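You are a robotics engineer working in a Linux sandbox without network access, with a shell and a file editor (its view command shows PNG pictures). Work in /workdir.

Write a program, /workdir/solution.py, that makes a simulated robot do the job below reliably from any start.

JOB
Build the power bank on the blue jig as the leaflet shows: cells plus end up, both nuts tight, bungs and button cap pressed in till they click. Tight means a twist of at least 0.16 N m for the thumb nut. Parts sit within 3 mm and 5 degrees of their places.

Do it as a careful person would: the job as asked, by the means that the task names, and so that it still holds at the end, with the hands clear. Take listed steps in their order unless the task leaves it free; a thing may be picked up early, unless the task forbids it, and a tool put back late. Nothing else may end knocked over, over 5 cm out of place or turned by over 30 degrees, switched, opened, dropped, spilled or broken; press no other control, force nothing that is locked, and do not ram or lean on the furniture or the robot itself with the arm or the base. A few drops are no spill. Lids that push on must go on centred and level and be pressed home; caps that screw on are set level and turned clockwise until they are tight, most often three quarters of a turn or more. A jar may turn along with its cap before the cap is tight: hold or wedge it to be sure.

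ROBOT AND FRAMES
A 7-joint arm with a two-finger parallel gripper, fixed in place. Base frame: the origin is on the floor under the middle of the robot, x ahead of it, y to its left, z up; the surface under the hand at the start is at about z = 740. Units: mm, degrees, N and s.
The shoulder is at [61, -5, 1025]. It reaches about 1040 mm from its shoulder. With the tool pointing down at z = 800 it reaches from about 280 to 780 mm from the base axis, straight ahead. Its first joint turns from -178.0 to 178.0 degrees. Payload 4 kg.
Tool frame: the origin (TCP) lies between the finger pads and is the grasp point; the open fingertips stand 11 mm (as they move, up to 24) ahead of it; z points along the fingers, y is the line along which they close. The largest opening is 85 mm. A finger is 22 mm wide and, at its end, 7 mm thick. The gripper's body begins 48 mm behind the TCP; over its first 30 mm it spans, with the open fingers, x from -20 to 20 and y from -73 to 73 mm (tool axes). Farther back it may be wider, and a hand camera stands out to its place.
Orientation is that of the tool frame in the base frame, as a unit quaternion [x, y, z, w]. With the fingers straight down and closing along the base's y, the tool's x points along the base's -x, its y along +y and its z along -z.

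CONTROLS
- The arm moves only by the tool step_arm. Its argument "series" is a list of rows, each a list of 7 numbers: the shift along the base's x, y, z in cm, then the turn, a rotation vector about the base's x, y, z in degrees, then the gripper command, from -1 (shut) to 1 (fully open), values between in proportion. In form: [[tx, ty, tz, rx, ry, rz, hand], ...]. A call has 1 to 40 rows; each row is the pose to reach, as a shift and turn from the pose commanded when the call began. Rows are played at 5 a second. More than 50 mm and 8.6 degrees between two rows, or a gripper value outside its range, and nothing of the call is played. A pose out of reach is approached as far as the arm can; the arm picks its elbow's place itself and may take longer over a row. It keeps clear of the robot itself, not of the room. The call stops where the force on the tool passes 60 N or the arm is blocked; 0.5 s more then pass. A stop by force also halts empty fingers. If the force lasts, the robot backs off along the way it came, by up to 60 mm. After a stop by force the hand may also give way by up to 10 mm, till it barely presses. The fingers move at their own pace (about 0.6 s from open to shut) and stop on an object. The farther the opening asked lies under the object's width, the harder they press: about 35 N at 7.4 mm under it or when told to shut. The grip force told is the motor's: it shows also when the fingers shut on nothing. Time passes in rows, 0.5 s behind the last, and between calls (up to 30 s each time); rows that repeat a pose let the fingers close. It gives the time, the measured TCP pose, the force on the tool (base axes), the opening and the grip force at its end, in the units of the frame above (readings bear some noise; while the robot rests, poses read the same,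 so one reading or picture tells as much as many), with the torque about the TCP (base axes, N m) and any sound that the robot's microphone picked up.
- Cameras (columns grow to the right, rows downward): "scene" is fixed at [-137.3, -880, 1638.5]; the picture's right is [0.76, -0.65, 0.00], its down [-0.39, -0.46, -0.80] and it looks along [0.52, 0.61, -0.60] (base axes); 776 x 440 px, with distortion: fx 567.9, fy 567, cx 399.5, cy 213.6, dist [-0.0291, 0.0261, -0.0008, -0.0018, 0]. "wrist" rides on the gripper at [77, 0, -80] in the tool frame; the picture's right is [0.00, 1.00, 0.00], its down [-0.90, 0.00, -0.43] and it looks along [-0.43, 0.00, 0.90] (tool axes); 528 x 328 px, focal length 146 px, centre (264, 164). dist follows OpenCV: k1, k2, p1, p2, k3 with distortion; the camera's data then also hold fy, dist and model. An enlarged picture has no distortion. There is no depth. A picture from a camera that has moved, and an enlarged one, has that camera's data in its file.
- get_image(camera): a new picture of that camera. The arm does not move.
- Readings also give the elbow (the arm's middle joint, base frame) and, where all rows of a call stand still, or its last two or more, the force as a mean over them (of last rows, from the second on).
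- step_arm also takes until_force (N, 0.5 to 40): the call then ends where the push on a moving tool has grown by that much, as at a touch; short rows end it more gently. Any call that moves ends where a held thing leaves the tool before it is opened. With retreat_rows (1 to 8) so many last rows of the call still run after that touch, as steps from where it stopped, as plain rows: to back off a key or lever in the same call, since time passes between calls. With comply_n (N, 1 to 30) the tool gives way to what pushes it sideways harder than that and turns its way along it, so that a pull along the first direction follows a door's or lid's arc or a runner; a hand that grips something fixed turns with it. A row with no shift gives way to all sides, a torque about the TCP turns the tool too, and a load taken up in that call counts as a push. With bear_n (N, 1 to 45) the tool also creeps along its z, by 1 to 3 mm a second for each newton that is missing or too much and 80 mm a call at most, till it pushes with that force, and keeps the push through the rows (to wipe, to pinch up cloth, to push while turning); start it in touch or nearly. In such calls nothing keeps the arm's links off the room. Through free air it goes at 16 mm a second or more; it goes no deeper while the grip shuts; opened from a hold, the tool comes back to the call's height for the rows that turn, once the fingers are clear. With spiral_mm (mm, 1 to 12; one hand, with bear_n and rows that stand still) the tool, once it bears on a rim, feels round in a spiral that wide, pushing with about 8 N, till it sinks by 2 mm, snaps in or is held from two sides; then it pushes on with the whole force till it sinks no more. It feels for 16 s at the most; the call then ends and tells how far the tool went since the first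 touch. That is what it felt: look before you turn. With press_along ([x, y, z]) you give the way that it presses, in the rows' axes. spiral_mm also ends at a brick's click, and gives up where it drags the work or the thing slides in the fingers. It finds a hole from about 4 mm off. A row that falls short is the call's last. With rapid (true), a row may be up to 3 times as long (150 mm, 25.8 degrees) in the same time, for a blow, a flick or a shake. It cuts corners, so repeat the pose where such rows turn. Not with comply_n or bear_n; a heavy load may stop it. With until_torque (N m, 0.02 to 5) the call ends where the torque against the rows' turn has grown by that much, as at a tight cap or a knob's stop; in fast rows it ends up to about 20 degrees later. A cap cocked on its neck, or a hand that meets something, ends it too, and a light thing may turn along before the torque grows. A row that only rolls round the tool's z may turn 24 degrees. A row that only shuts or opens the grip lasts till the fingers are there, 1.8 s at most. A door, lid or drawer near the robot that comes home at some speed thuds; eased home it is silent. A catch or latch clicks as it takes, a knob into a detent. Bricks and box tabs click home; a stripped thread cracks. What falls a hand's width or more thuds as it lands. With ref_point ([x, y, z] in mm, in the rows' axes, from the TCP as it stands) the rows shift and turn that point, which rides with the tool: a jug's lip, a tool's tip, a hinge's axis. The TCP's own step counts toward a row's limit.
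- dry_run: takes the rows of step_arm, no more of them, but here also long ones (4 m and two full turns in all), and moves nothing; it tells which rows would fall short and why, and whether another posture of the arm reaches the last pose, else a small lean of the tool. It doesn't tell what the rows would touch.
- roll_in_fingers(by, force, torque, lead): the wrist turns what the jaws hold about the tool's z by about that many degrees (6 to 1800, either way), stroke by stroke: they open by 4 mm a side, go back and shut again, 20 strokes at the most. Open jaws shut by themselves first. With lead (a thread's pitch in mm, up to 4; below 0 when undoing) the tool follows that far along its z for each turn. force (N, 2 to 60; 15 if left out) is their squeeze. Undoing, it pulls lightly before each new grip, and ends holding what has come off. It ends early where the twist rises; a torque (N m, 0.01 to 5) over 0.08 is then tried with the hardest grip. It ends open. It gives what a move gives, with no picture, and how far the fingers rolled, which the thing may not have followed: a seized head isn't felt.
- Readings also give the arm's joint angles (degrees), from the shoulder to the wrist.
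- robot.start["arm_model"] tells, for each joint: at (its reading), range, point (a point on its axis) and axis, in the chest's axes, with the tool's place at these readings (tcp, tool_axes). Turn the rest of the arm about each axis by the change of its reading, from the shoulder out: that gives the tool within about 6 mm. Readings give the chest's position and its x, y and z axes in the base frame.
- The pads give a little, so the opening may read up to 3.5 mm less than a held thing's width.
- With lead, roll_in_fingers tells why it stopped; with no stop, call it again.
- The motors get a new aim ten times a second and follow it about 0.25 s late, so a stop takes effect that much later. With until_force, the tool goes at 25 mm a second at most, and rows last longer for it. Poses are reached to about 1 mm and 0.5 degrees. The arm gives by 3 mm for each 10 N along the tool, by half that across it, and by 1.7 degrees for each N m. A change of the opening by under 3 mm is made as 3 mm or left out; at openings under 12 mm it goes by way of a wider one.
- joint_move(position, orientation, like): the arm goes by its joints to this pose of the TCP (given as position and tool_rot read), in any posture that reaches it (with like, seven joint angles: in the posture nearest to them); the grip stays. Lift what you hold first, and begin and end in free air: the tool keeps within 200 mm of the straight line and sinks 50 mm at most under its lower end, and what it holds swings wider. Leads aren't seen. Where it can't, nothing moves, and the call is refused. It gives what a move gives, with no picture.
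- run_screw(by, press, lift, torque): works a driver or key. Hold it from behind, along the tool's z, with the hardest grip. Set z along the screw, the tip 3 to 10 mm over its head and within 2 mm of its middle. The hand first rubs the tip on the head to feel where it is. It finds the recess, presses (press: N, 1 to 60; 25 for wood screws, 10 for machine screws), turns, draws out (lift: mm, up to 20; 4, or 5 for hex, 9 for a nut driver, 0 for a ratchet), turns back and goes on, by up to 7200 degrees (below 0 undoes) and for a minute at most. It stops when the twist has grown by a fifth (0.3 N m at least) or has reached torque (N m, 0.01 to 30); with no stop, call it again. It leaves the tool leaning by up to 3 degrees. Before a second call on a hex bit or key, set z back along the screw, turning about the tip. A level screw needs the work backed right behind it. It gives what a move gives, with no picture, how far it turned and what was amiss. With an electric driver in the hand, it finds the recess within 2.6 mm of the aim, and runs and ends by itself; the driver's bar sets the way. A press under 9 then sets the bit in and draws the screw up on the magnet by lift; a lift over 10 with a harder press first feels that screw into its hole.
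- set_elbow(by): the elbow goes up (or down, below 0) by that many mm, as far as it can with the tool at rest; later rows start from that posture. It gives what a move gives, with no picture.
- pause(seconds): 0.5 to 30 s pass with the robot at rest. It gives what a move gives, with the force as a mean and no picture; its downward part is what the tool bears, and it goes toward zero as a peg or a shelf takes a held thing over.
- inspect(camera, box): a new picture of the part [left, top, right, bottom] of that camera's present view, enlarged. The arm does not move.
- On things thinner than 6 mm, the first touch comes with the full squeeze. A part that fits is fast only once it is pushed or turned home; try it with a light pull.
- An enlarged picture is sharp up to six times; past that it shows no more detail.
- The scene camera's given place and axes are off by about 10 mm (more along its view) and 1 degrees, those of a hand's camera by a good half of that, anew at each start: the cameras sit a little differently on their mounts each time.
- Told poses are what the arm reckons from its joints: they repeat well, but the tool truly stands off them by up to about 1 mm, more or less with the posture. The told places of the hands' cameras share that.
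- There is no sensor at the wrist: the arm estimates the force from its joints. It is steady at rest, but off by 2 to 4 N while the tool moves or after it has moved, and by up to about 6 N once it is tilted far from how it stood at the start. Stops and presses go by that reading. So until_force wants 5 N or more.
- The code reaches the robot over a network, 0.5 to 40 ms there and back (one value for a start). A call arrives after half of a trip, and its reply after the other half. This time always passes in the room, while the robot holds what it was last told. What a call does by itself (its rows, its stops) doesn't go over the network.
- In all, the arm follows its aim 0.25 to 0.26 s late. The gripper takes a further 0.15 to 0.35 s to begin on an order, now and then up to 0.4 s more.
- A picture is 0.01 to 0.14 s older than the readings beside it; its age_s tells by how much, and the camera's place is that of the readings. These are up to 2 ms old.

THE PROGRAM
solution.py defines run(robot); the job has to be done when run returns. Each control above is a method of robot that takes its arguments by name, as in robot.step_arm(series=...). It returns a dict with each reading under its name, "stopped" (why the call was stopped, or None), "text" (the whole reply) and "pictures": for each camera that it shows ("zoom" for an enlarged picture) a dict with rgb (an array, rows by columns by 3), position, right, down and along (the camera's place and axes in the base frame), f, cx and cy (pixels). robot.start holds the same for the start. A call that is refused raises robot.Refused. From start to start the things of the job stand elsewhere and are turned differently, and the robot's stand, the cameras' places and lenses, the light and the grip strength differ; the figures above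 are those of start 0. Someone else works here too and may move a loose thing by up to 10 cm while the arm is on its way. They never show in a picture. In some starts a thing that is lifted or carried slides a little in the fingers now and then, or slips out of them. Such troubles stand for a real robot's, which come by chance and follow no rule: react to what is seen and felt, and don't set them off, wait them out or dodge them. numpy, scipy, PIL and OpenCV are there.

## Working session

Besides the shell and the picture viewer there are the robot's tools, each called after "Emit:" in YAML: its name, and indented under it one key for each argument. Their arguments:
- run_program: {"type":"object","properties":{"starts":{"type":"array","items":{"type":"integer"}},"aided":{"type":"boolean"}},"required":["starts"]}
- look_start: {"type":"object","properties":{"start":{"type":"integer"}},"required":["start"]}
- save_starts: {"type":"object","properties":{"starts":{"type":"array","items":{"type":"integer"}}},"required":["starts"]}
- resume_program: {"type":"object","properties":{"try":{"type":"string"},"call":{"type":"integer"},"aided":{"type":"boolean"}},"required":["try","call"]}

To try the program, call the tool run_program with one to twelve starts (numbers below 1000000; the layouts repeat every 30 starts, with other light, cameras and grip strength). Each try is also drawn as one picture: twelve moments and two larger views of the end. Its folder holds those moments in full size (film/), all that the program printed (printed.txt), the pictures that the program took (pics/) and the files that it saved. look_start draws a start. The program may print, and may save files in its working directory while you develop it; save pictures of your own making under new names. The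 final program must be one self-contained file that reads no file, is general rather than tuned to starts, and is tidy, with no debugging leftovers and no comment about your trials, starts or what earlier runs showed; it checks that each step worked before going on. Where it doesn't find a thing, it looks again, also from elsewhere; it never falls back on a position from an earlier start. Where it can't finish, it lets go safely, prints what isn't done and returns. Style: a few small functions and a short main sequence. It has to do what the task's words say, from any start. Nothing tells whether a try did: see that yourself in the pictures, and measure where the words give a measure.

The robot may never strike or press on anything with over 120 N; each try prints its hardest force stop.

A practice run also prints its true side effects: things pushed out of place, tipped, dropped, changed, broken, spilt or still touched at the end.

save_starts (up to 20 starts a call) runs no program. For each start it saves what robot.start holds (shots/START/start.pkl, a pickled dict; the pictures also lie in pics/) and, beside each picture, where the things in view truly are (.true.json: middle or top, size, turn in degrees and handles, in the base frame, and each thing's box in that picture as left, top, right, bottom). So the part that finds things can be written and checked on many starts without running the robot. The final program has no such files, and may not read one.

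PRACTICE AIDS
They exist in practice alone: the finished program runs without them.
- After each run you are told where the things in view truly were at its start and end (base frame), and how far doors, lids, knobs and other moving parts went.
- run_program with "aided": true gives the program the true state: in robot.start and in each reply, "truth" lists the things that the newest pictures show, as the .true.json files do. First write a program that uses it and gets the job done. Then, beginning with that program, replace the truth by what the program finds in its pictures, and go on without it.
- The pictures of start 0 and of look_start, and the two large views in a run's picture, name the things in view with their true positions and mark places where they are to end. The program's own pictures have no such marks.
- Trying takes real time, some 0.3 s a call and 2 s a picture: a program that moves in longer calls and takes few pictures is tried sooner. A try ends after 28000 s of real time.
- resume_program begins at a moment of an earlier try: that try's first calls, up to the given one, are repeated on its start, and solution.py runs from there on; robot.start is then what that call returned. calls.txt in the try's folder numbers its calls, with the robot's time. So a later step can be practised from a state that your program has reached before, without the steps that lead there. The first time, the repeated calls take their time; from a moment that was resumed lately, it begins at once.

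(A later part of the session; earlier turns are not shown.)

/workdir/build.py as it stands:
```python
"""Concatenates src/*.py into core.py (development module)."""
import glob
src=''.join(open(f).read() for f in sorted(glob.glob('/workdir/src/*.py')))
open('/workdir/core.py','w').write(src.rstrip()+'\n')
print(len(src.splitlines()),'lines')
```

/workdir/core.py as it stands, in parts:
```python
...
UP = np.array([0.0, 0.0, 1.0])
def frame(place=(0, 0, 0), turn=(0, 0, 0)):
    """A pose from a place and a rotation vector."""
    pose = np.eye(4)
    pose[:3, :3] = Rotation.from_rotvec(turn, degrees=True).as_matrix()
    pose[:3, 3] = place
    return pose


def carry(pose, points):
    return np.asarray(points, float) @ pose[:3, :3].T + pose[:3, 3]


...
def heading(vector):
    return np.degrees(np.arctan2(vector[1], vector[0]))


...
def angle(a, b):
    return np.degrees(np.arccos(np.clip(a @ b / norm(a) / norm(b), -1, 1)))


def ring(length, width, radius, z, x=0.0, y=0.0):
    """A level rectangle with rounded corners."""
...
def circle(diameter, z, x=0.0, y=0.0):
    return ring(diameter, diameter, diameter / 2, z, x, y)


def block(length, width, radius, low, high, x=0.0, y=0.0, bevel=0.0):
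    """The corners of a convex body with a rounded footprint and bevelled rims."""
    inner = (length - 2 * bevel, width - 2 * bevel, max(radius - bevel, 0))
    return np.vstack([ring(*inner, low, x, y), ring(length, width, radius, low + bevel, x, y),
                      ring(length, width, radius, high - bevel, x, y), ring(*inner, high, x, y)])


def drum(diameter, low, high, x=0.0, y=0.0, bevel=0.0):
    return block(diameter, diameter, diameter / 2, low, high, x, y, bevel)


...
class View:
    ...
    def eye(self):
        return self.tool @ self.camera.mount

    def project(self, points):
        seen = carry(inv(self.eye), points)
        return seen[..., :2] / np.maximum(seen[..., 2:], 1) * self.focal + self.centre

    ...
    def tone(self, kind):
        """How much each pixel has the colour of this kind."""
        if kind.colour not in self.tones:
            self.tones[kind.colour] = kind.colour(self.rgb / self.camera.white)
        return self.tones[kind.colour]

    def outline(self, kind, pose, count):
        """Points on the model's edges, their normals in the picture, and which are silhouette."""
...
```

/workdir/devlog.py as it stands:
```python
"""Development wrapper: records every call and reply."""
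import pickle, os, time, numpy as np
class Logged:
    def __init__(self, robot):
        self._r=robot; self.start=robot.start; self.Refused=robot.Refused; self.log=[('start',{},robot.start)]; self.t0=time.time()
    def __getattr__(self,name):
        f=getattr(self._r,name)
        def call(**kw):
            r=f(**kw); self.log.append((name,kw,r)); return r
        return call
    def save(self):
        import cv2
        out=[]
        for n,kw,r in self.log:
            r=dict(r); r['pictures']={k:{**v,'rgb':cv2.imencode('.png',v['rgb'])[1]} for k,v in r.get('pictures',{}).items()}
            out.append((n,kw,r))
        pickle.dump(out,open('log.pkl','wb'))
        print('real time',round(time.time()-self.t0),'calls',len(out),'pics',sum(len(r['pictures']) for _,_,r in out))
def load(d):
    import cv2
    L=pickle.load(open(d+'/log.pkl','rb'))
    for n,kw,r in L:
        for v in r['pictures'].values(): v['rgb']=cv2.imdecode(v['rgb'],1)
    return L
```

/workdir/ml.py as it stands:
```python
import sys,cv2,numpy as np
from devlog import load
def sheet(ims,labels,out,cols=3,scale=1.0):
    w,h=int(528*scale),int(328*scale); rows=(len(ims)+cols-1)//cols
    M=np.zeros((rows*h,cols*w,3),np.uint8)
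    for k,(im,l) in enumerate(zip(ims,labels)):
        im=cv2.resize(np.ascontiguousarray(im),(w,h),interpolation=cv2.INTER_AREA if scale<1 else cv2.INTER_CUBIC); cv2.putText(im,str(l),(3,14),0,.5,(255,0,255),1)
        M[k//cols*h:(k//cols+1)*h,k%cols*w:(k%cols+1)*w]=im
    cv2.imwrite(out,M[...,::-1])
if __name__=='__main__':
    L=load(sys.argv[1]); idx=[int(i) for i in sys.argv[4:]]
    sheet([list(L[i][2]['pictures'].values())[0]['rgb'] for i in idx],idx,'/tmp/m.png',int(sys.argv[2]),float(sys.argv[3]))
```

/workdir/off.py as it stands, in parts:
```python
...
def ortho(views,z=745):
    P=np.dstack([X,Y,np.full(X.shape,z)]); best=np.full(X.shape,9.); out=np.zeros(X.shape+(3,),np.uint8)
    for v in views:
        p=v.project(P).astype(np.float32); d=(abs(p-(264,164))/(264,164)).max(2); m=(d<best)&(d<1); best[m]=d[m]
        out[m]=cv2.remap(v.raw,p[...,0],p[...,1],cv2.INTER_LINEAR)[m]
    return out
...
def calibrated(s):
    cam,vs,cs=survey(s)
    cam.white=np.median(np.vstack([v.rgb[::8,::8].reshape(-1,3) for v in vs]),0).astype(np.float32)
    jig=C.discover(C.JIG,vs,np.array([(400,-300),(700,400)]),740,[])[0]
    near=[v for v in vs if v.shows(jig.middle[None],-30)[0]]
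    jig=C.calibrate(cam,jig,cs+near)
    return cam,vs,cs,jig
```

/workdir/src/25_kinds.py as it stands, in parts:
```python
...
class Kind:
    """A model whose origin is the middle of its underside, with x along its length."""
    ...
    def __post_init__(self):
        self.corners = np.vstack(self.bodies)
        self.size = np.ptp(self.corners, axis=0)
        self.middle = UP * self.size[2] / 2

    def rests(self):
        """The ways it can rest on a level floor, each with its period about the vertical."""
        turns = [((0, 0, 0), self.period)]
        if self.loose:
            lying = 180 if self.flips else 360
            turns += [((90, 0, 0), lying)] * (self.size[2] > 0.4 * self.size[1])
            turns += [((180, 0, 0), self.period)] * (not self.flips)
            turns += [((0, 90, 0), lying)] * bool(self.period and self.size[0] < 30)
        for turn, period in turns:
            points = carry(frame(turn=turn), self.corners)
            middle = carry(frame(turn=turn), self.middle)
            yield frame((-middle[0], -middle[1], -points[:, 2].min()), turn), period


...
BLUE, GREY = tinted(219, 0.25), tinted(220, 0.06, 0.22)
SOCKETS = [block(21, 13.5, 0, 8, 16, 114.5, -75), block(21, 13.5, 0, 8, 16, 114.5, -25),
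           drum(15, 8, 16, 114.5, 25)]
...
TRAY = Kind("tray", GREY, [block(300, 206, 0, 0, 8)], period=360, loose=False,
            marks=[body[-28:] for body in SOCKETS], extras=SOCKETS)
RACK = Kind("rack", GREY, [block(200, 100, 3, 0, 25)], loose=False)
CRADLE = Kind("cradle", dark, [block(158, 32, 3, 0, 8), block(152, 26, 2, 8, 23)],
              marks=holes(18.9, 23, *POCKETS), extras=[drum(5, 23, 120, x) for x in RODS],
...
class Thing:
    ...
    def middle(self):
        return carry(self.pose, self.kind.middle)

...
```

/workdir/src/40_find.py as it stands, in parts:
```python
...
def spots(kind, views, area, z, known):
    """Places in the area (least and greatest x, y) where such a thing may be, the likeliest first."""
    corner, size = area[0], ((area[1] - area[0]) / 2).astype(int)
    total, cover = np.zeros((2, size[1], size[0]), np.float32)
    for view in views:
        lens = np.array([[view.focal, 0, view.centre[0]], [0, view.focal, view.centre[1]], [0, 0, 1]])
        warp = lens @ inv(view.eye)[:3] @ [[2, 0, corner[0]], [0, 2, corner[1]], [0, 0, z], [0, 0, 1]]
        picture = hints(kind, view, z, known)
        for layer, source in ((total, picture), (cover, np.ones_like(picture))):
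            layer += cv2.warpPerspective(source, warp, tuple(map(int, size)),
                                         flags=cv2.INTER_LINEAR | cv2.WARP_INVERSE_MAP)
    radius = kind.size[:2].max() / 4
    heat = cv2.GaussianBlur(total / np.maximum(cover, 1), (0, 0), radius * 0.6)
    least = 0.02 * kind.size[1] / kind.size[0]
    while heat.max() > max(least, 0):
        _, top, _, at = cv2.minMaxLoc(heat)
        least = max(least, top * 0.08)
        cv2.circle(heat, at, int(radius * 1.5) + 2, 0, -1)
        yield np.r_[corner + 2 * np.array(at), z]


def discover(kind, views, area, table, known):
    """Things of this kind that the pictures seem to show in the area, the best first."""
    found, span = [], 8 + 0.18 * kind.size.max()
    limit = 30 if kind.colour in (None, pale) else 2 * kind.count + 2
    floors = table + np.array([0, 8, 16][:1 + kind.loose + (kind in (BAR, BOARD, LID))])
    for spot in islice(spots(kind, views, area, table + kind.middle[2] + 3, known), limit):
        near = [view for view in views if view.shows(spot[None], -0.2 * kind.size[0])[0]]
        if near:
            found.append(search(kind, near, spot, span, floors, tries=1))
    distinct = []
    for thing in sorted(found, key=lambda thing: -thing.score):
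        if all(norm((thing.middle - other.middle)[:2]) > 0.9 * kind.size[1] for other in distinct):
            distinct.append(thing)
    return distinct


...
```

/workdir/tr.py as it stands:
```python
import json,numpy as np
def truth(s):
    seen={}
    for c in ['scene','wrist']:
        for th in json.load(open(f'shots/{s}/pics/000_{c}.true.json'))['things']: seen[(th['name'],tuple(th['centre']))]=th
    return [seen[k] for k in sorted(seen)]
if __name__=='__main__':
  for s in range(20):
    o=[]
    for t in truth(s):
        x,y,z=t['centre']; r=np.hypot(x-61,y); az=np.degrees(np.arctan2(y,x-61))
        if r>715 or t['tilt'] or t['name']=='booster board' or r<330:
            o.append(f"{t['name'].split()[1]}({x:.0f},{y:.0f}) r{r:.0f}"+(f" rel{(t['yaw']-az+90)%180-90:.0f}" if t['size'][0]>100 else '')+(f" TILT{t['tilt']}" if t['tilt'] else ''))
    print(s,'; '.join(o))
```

View /tmp/m.png

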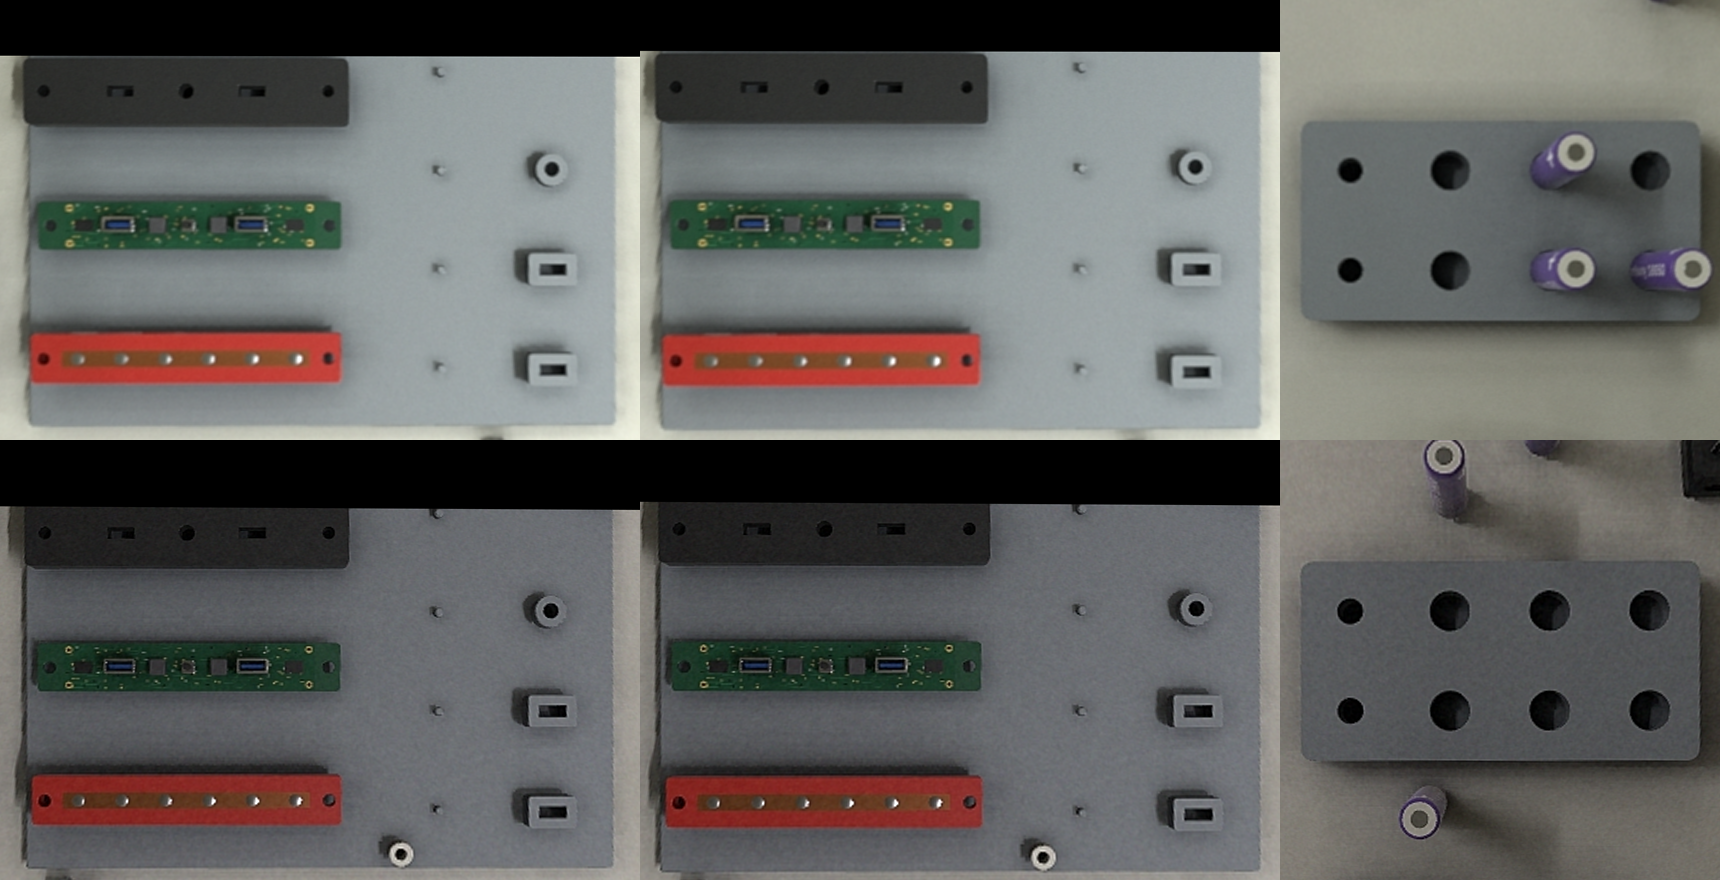

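```bash
cd /workdir; rm -f /tmp/m.png; python - <<'E'
from off import *
from numpy.linalg import norm
def tri(rays):
    A=sum(np.eye(3)-np.outer(d,d) for o,d in rays); b=sum((np.eye(3)-np.outer(d,d))@o for o,d in rays); return np.linalg.solve(A,b)
def ray(v,p):
    d=v.eye[:3,:3]@np.r_[(np.array(p)-v.centre)/v.focal,1]; return v.eye[:3,3],d/norm(d)
for s in range(18):
    cam,vs,cs,jig=calibrated(s); Q=[]
    for v in vs:
        m=(v.tone(C.JIG)>.5).astype(np.uint8)
        for c in cv2.findContours(m,cv2.RETR_EXTERNAL,cv2.CHAIN_APPROX_NONE)[0]:
            h=cv2.convexHull(c)
            if cv2.contourArea(h)<4000 or c.min()<2 or (c.max((0,1))>(525,325)).any(): continue
            q=cv2.approxPolyDP(h,6,True)[:,0]
            if len(q)!=4 or v.eye[0,3]<660: continue
            q=q[np.argsort(np.arctan2(*(q-q.mean(0)).T))]; Q.append([ray(v,p) for p in q])
    if len(Q)>1:
        P=np.array([tri(r) for r in zip(*Q)]); n=np.cross(P[2]-P[0],P[3]-P[1]); n/=norm(n)
        print(s,(P.mean(0)-jig.pose[:3,3]).round(1),[norm(P[i]-P[i-1]).round(1) for i in range(4)],'lean',C.angle(n,C.UP).round(1),'yaw',C.heading(-n).round(1))
L=load('runs/011_start0'); S=L[0][2]['pictures']['scene']
im=cv2.resize(S['rgb'][50:250,400:600],None,fx=4,fy=4,interpolation=cv2.INTER_CUBIC)
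cam,vs,cs,jig=calibrated(0); o=ortho(vs,740)[50:300,400:1100]
M=np.zeros((800,1500,3),np.uint8); M[:,:800]=im; M[:250,800:]=o
cv2.imwrite('/tmp/m.png',M[...,::-1])
E
```

```text
(no output)
```

View /tmp/m.png

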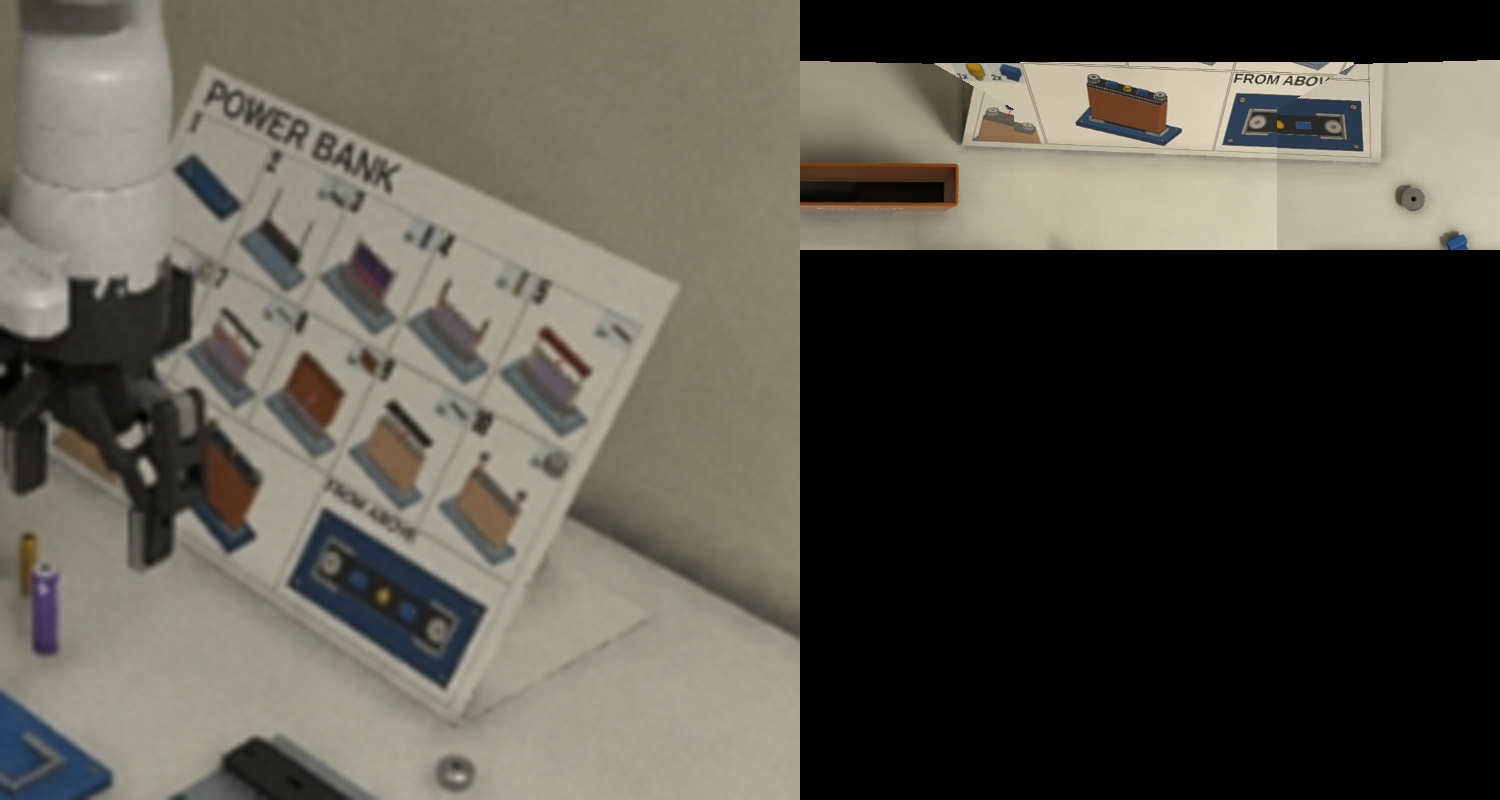

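```bash
cd /workdir; python - <<'E'
from off import *
from numpy.linalg import norm
from scipy.optimize import least_squares
L=load('runs/011_start0'); S=L[0][2]['pictures']['scene']
R=np.array([S['right'],S['down'],S['along']])
def pj(P):
    q=(P-S['position'])@R.T; u=q[:,:2]/q[:,2:]; r2=(u**2).sum(1,keepdims=True); return u*(1-.0291*r2+.0261*r2**2)*S['f']+[S['cx'],S['cy']]
a,b=np.array([789,-202,740.]),np.array([805,217,740.]); ex=(b-a)/norm(b-a); ey=np.cross(ex,C.UP)
px=np.array([(456,722),(681,288),(205,66)])/4+(400,50)
def f(x):
    up=np.cos(x[0])*C.UP+np.sin(x[0])*ey
    return (pj(np.array([a,a+x[1]*up,b+x[1]*up]))+x[2:]-px).ravel()
s=least_squares(f,[.3,297,0,0]); print(np.degrees(s.x[0]),s.x[1:],s.fun.round(1))
cam,vs,cs,jig=calibrated(0)
for lean in (np.degrees(s.x[0]),):
  up=np.cos(np.radians(lean))*C.UP+np.sin(np.radians(lean))*ey; n=np.cross(ex,up)
  for v in vs:
    if v.eye[0,3]<660: continue
    m=(v.tone(C.JIG)>.5).astype(np.uint8)
    for c in cv2.findContours(m,cv2.RETR_EXTERNAL,cv2.CHAIN_APPROX_NONE)[0]:
        h=cv2.convexHull(c)
        if cv2.contourArea(h)<4000: continue
        q=cv2.approxPolyDP(h,4,True)[:,0]
        d=np.c_[(q-v.centre)/v.focal,np.ones(len(q))]@v.eye[:3,:3].T; o=v.eye[:3,3]; P=o+d*((a-o)@n/(d@n))[:,None]
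        print(v.i,q.tolist(),np.c_[(P-a)@ex,(P-a)@up].round(1).tolist())
E
```

```text
30.02311854685415 [298.97337646  10.67150502   0.5090775 ] [ 0.1  0.1 -0.9 -0.4  0.8  0.3]
9 [[0, 41], [208, 57], [212, 122], [27, 110], [0, 71]] [[154.0, 73.6], [19.7, 72.8], [20.6, 16.0], [166.5, 16.8], [167.2, 51.0]]
19 [[356, 115], [377, 48], [527, 56], [525, 125]] [[161.9, 16.9], [161.8, 73.6], [59.9, 73.1], [21.4, 14.9]]
```

```bash
cd /workdir; python - <<'E'
s=open('/workdir/src/25_kinds.py').read()
a=s.index('SOCKETS = '); b=s.index('JIG = ')
s=s[:a]+'''SOCKETS = [block(23.5, 15.5, 0, 8, 16, 116.5, -75), block(23.5, 15.5, 0, 8, 16, 116.5, -25),
           drum(16.5, 8, 16, 116.5, 25)]
SLOPE = frame(turn=(120, 0, 0))  # the leaflet leans back; it is known by its blue panel

'''+s[b:]
s=s.replace('''            marks=[body[-28:] for body in SOCKETS], extras=SOCKETS)''','''            marks=[body[-28:] for body in SOCKETS] + [
                ring(13, 5.6, 0, 16, 116.5, -75), ring(13, 5.6, 0, 16, 116.5, -25),
                circle(7.4, 16, 116.5, 25)],
            extras=SOCKETS + [drum(4, 8, 13, 60, y) for y in (-75, -25, 25, 75)])''')
s=s.replace('''CRADLE = ''','''LEAFLET = Kind("leaflet", BLUE, [carry(SLOPE, ring(142.5, 57, 0, 0, 0, 45))], period=360,
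               loose=False, extras=[carry(SLOPE, block(420, 30, 0, 0, 40, 118, up))
                                    for up in range(15, 300, 30)])
CRADLE = ''')
s=s.replace('''        turns = [((0, 0, 0), self.period)]
        if self.loose:
            lying = 180 if self.flips else 360
            turns += [((90, 0, 0), lying)] * (self.size[2] > 0.4 * self.size[1])
            turns += [((180, 0, 0), self.period)] * (not self.flips)
            turns += [((0, 90, 0), lying)] * bool(self.period and self.size[0] < 30)
        for turn, period in turns:
''','''        yield np.eye(4), self.period
        lying = 180 if self.flips else 360
        turns = [((90, 0, 0), lying)] * (self.size[2] > 0.4 * self.size[1])
        turns += [((180, 0, 0), self.period)] * (not self.flips)
        turns += [((0, 90, 0), lying)] * bool(self.period and self.size[0] < 30)
        for turn, period in turns * self.loose:
''').replace("self.corners, axis=0)\n","self.corners, axis=0).tolist()\n").replace("self.middle = UP * self.size[2] / 2","self.middle = (self.corners.min(0) + self.corners.max(0)) / 2")
open('/workdir/src/25_kinds.py','w').write(s)
s=open('/workdir/src/40_find.py').read()
s=s.replace("kind.size[:2].max()","max(kind.size[:2])").replace("kind.size.max()","max(kind.size)").replace("floors, tries=1))","floors, 1 + (not kind.loose)))")
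open('/workdir/src/40_find.py','w').write(s)
E
python build.py; cat > t_disc.py <<'E'
from off import *
from tr import truth
import time,sys,pickle
from numpy.linalg import norm
NAMES={'cradle':'cell cradle','cell':'round cell','pillar':'brass pillar','contact bar':'contact bar','spacer':'nylon spacer','board':'booster board','sleeve':'case sleeve','lid':'port lid','thumb nut':'thumb nut'}
def one(s):
    cv2.setNumThreads(1)
    t0=time.time(); cam,vs,cs,jig=calibrated(s); area=jig.middle[:2]+np.array([(-340,-615),(420,615)]); z=740; known=[jig]; o=f'{s}:'; T=truth(s)
    for k in (C.LEAFLET,C.TRAY,C.RACK,C.SLEEVE,C.BAR,C.BOARD,C.LID,C.CRADLE,C.CELL,C.PILLAR,C.BUNG,C.CAP,C.NUT,C.SPACER):
        f=C.discover(k,vs,area,z,known); known+=f[:k.count]
        o+=f" {k.name.split()[-1][:4]} {f[min(k.count,len(f))-1].score*100 if f else 0:.0f}/{f[k.count].score*100 if len(f)>k.count else 0:.0f}"
        if len(f)<k.count: o+='MISSING'
        for t in T:
            if t['name']==NAMES.get(k.name):
                d=min([norm((g.middle-t['centre'])[:2]) for g in f[:k.count]]+[999])
                if d>3: o+=f'[ERR{d:.0f}]'
        if k.count==1 and k is not C.CAP or k in (C.CELL,C.PILLAR):
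            for g in f[:k.count]:
                if g.pose[2,2]<.99: o+='[TILT]'
    ims=[]
    for t in known[-7:]:
        v=min(vs,key=lambda v:np.abs((v.project(t.middle)-(264,164))/(264,164)).max())
        im=cv2.resize(v.raw,None,fx=3,fy=3,interpolation=cv2.INTER_CUBIC)
        P=C.carry(t.pose,v.outline(t.kind,t.pose,40)[0])
        for p in v.project(P)*3+1: cv2.circle(im,tuple((p*16).astype(int)),8,(255,0,255),-1,cv2.LINE_AA,4)
        ims.append(cv2.getRectSubPix(im,(120,120),tuple(map(float,v.project(t.middle)*3))))
    return o+f' {time.time()-t0:.0f}s',np.hstack(ims)
if __name__=='__main__':
    from multiprocessing import Pool
    S=[int(a) for a in sys.argv[1:]] or [s for s in range(20) if s!=18]
    R=Pool(2).map(one,S,1)
    for o,_ in R: print(o)
    I=[r[1] for r in R]; I+=[I[0]*0]*(len(I)%2)
    cv2.imwrite('/tmp/m.png',np.vstack([np.hstack([a,np.zeros((120,10,3),np.uint8),b]) for a,b in zip(I[::2],I[1::2])])[...,::-1])
E
rm -f /tmp/m.png; export OMP_NUM_THREADS=1; time python t_disc.py
```

```text
634 lines
0: leaf 78/30 tray 49/13 rack 65/30 slee 60/25 bar 78/34 boar 73/24[TILT] lid 66/56[ERR417] crad 45/18[ERR410][TILT] cell 50/0 pill 62/32 bung 60/0 cap 57/0 nut 64/52 spac 54/47[ERR26] 22s
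1: leaf 41/33 tray 57/14 rack 36/12 slee 55/38 bar 44/21 boar 50/23[TILT] lid 60/47 crad 64/34 cell 48/0 pill 35/34[ERR370][TILT] bung 32/31 cap 64/57 nut 48/47 spac 45/44[ERR607][ERR650] 23s
2: leaf 72/26 tray 53/18 rack 56/16 slee 51/31 bar 67/35 boar 59/33 lid 56/52 crad 54/30[ERR4][TILT] cell 50/0 pill 47/28 bung 70/0 cap 58/0 nut 54/50[ERR260] spac 49/44[ERR287] 23s
3: leaf 52/32 tray 41/19 rack 53/22 slee 54/34[ERR4] bar 67/39 boar 39/26[ERR8][TILT] lid 55/50 crad 61/31 cell 52/0 pill 66/31 bung 58/0 cap 57/0 nut 57/57[ERR673] spac 48/45[ERR99][ERR96] 25s
4: leaf 65/37 tray 54/17 rack 64/22 slee 66/33 bar 67/34 boar 44/25[ERR6][TILT] lid 57/49 crad 75/39 cell 54/0 pill 54/28 bung 48/0 cap 63/0 nut 65/63[ERR156] spac 54/50[ERR96] 25s
5: leaf 51/23 tray 52/17 rack 39/7 slee 69/35 bar 62/33[ERR5] boar 61/22[TILT] lid 49/34 crad 68/35 cell 41/0 pill 55/27 bung 75/0 cap 59/0 nut 59/56[ERR263] spac 45/43[ERR126] 26s
6: leaf 52/20 tray 56/22 rack 59/21 slee 47/27 bar 68/28 boar 52/27 lid 52/49[ERR353] crad 40/19[ERR350][TILT] cell 57/0 pill 65/37 bung 77/0 cap 64/0 nut 66/61[ERR431][ERR319] spac 59/48 23s
7: leaf 74/37 tray 59/20 rack 61/28 slee 38/32 bar 64/26 boar 54/28[TILT] lid 60/53[ERR408] crad 28/17[ERR406][TILT] cell 58/0 pill 57/32 bung 69/0 cap 50/0 nut 65/64[ERR176] spac 55/51[ERR341] 22s
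8: leaf 73/33 tray 40/17 rack 61/17 slee 66/33 bar 77/32 boar 71/32[TILT] lid 62/52 crad 66/28 cell 49/0 pill 66/22 bung 54/0 cap 55/0 nut 56/52[ERR283] spac 59/55[ERR206] 23s
9: leaf 64/36 tray 35/19 rack 54/24 slee 62/32 bar 66/38 boar 46/28[TILT] lid 53/41 crad 60/30 cell 47/0 pill 60/27 bung 68/0 cap 54/0 nut 62/54 spac 49/46[ERR358][ERR331] 23s
10: leaf 50/25 tray 40/23 rack 58/24 slee 62/37 bar 66/39 boar 44/26[ERR4] lid 58/56 crad 73/30 cell 53/0 pill 68/29 bung 70/32 cap 55/0 nut 60/54 spac 60/59[ERR394][ERR277] 22s
11: leaf 49/23 tray 44/12 rack 61/20 slee 65/34 bar 69/32 boar 66/30[TILT] lid 61/54[ERR479] crad 49/35[ERR478][TILT] cell 49/0 pill 71/23 bung 71/0 cap 60/0 nut 61/55 spac 52/51[ERR203] 22s
12: leaf 50/23 tray 36/21 rack 47/19 slee 56/34 bar 69/42 boar 45/33[ERR8][TILT] lid 54/48 crad 53/19 cell 42/0 pill 54/38 bung 72/0 cap 55/0 nut 56/55 spac 56/47 23s
13: leaf 52/26 tray 37/21 rack 65/22 slee 68/59 bar 67/30 boar 68/28[TILT] lid 64/59[ERR301] crad 49/19[ERR302][TILT] cell 53/0 pill 65/26 bung 66/0 cap 56/0 nut 62/51 spac 58/51[ERR150] 23s
14: leaf 43/35 tray 33/19 rack 57/20 slee 59/29 bar 68/33 boar 57/27[TILT] lid 52/46 crad 63/27 cell 51/0 pill 62/28 bung 65/0 cap 49/0 nut 58/52 spac 48/44[ERR298][ERR139] 23s
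15: leaf 56/37 tray 24/20 rack 31/25 slee 73/37 bar 72/40 boar 75/40[TILT] lid 49/20[ERR357] crad 58/38[ERR357][TILT] cell 66/0 pill 38/35[ERR112][TILT] bung 55/47 cap 59/49 nut 65/58 spac 64/57[ERR400] 22s
16: leaf 64/31 tray 37/17 rack 49/23 slee 49/35 bar 70/47 boar 41/27[TILT] lid 58/39 crad 65/31 cell 54/0 pill 66/29 bung 74/0 cap 59/0 nut 64/62[ERR413] spac 56/53 26s
17: leaf 72/27 tray 50/21 rack 63/27 slee 63/35 bar 56/36[ERR4] boar 74/28 lid 60/49 crad 69/38 cell 57/0 pill 67/34 bung 80/0 cap 60/0 nut 65/63 spac 60/54 28s
19: leaf 31/26 tray 31/12 rack 34/10 slee 52/32 bar 40/19[ERR5] boar 36/21 lid 49/24[ERR309] crad 31/27[ERR299][TILT] cell 38/0MISSING[ERR3][ERR5][ERR208] pill 42/34[ERR155][TILT] bung 39/23 cap 44/31 nut 51/49 spac 45/44 25s
real	3m55.786s
user	7m14.826s
sys	0m14.280s
```

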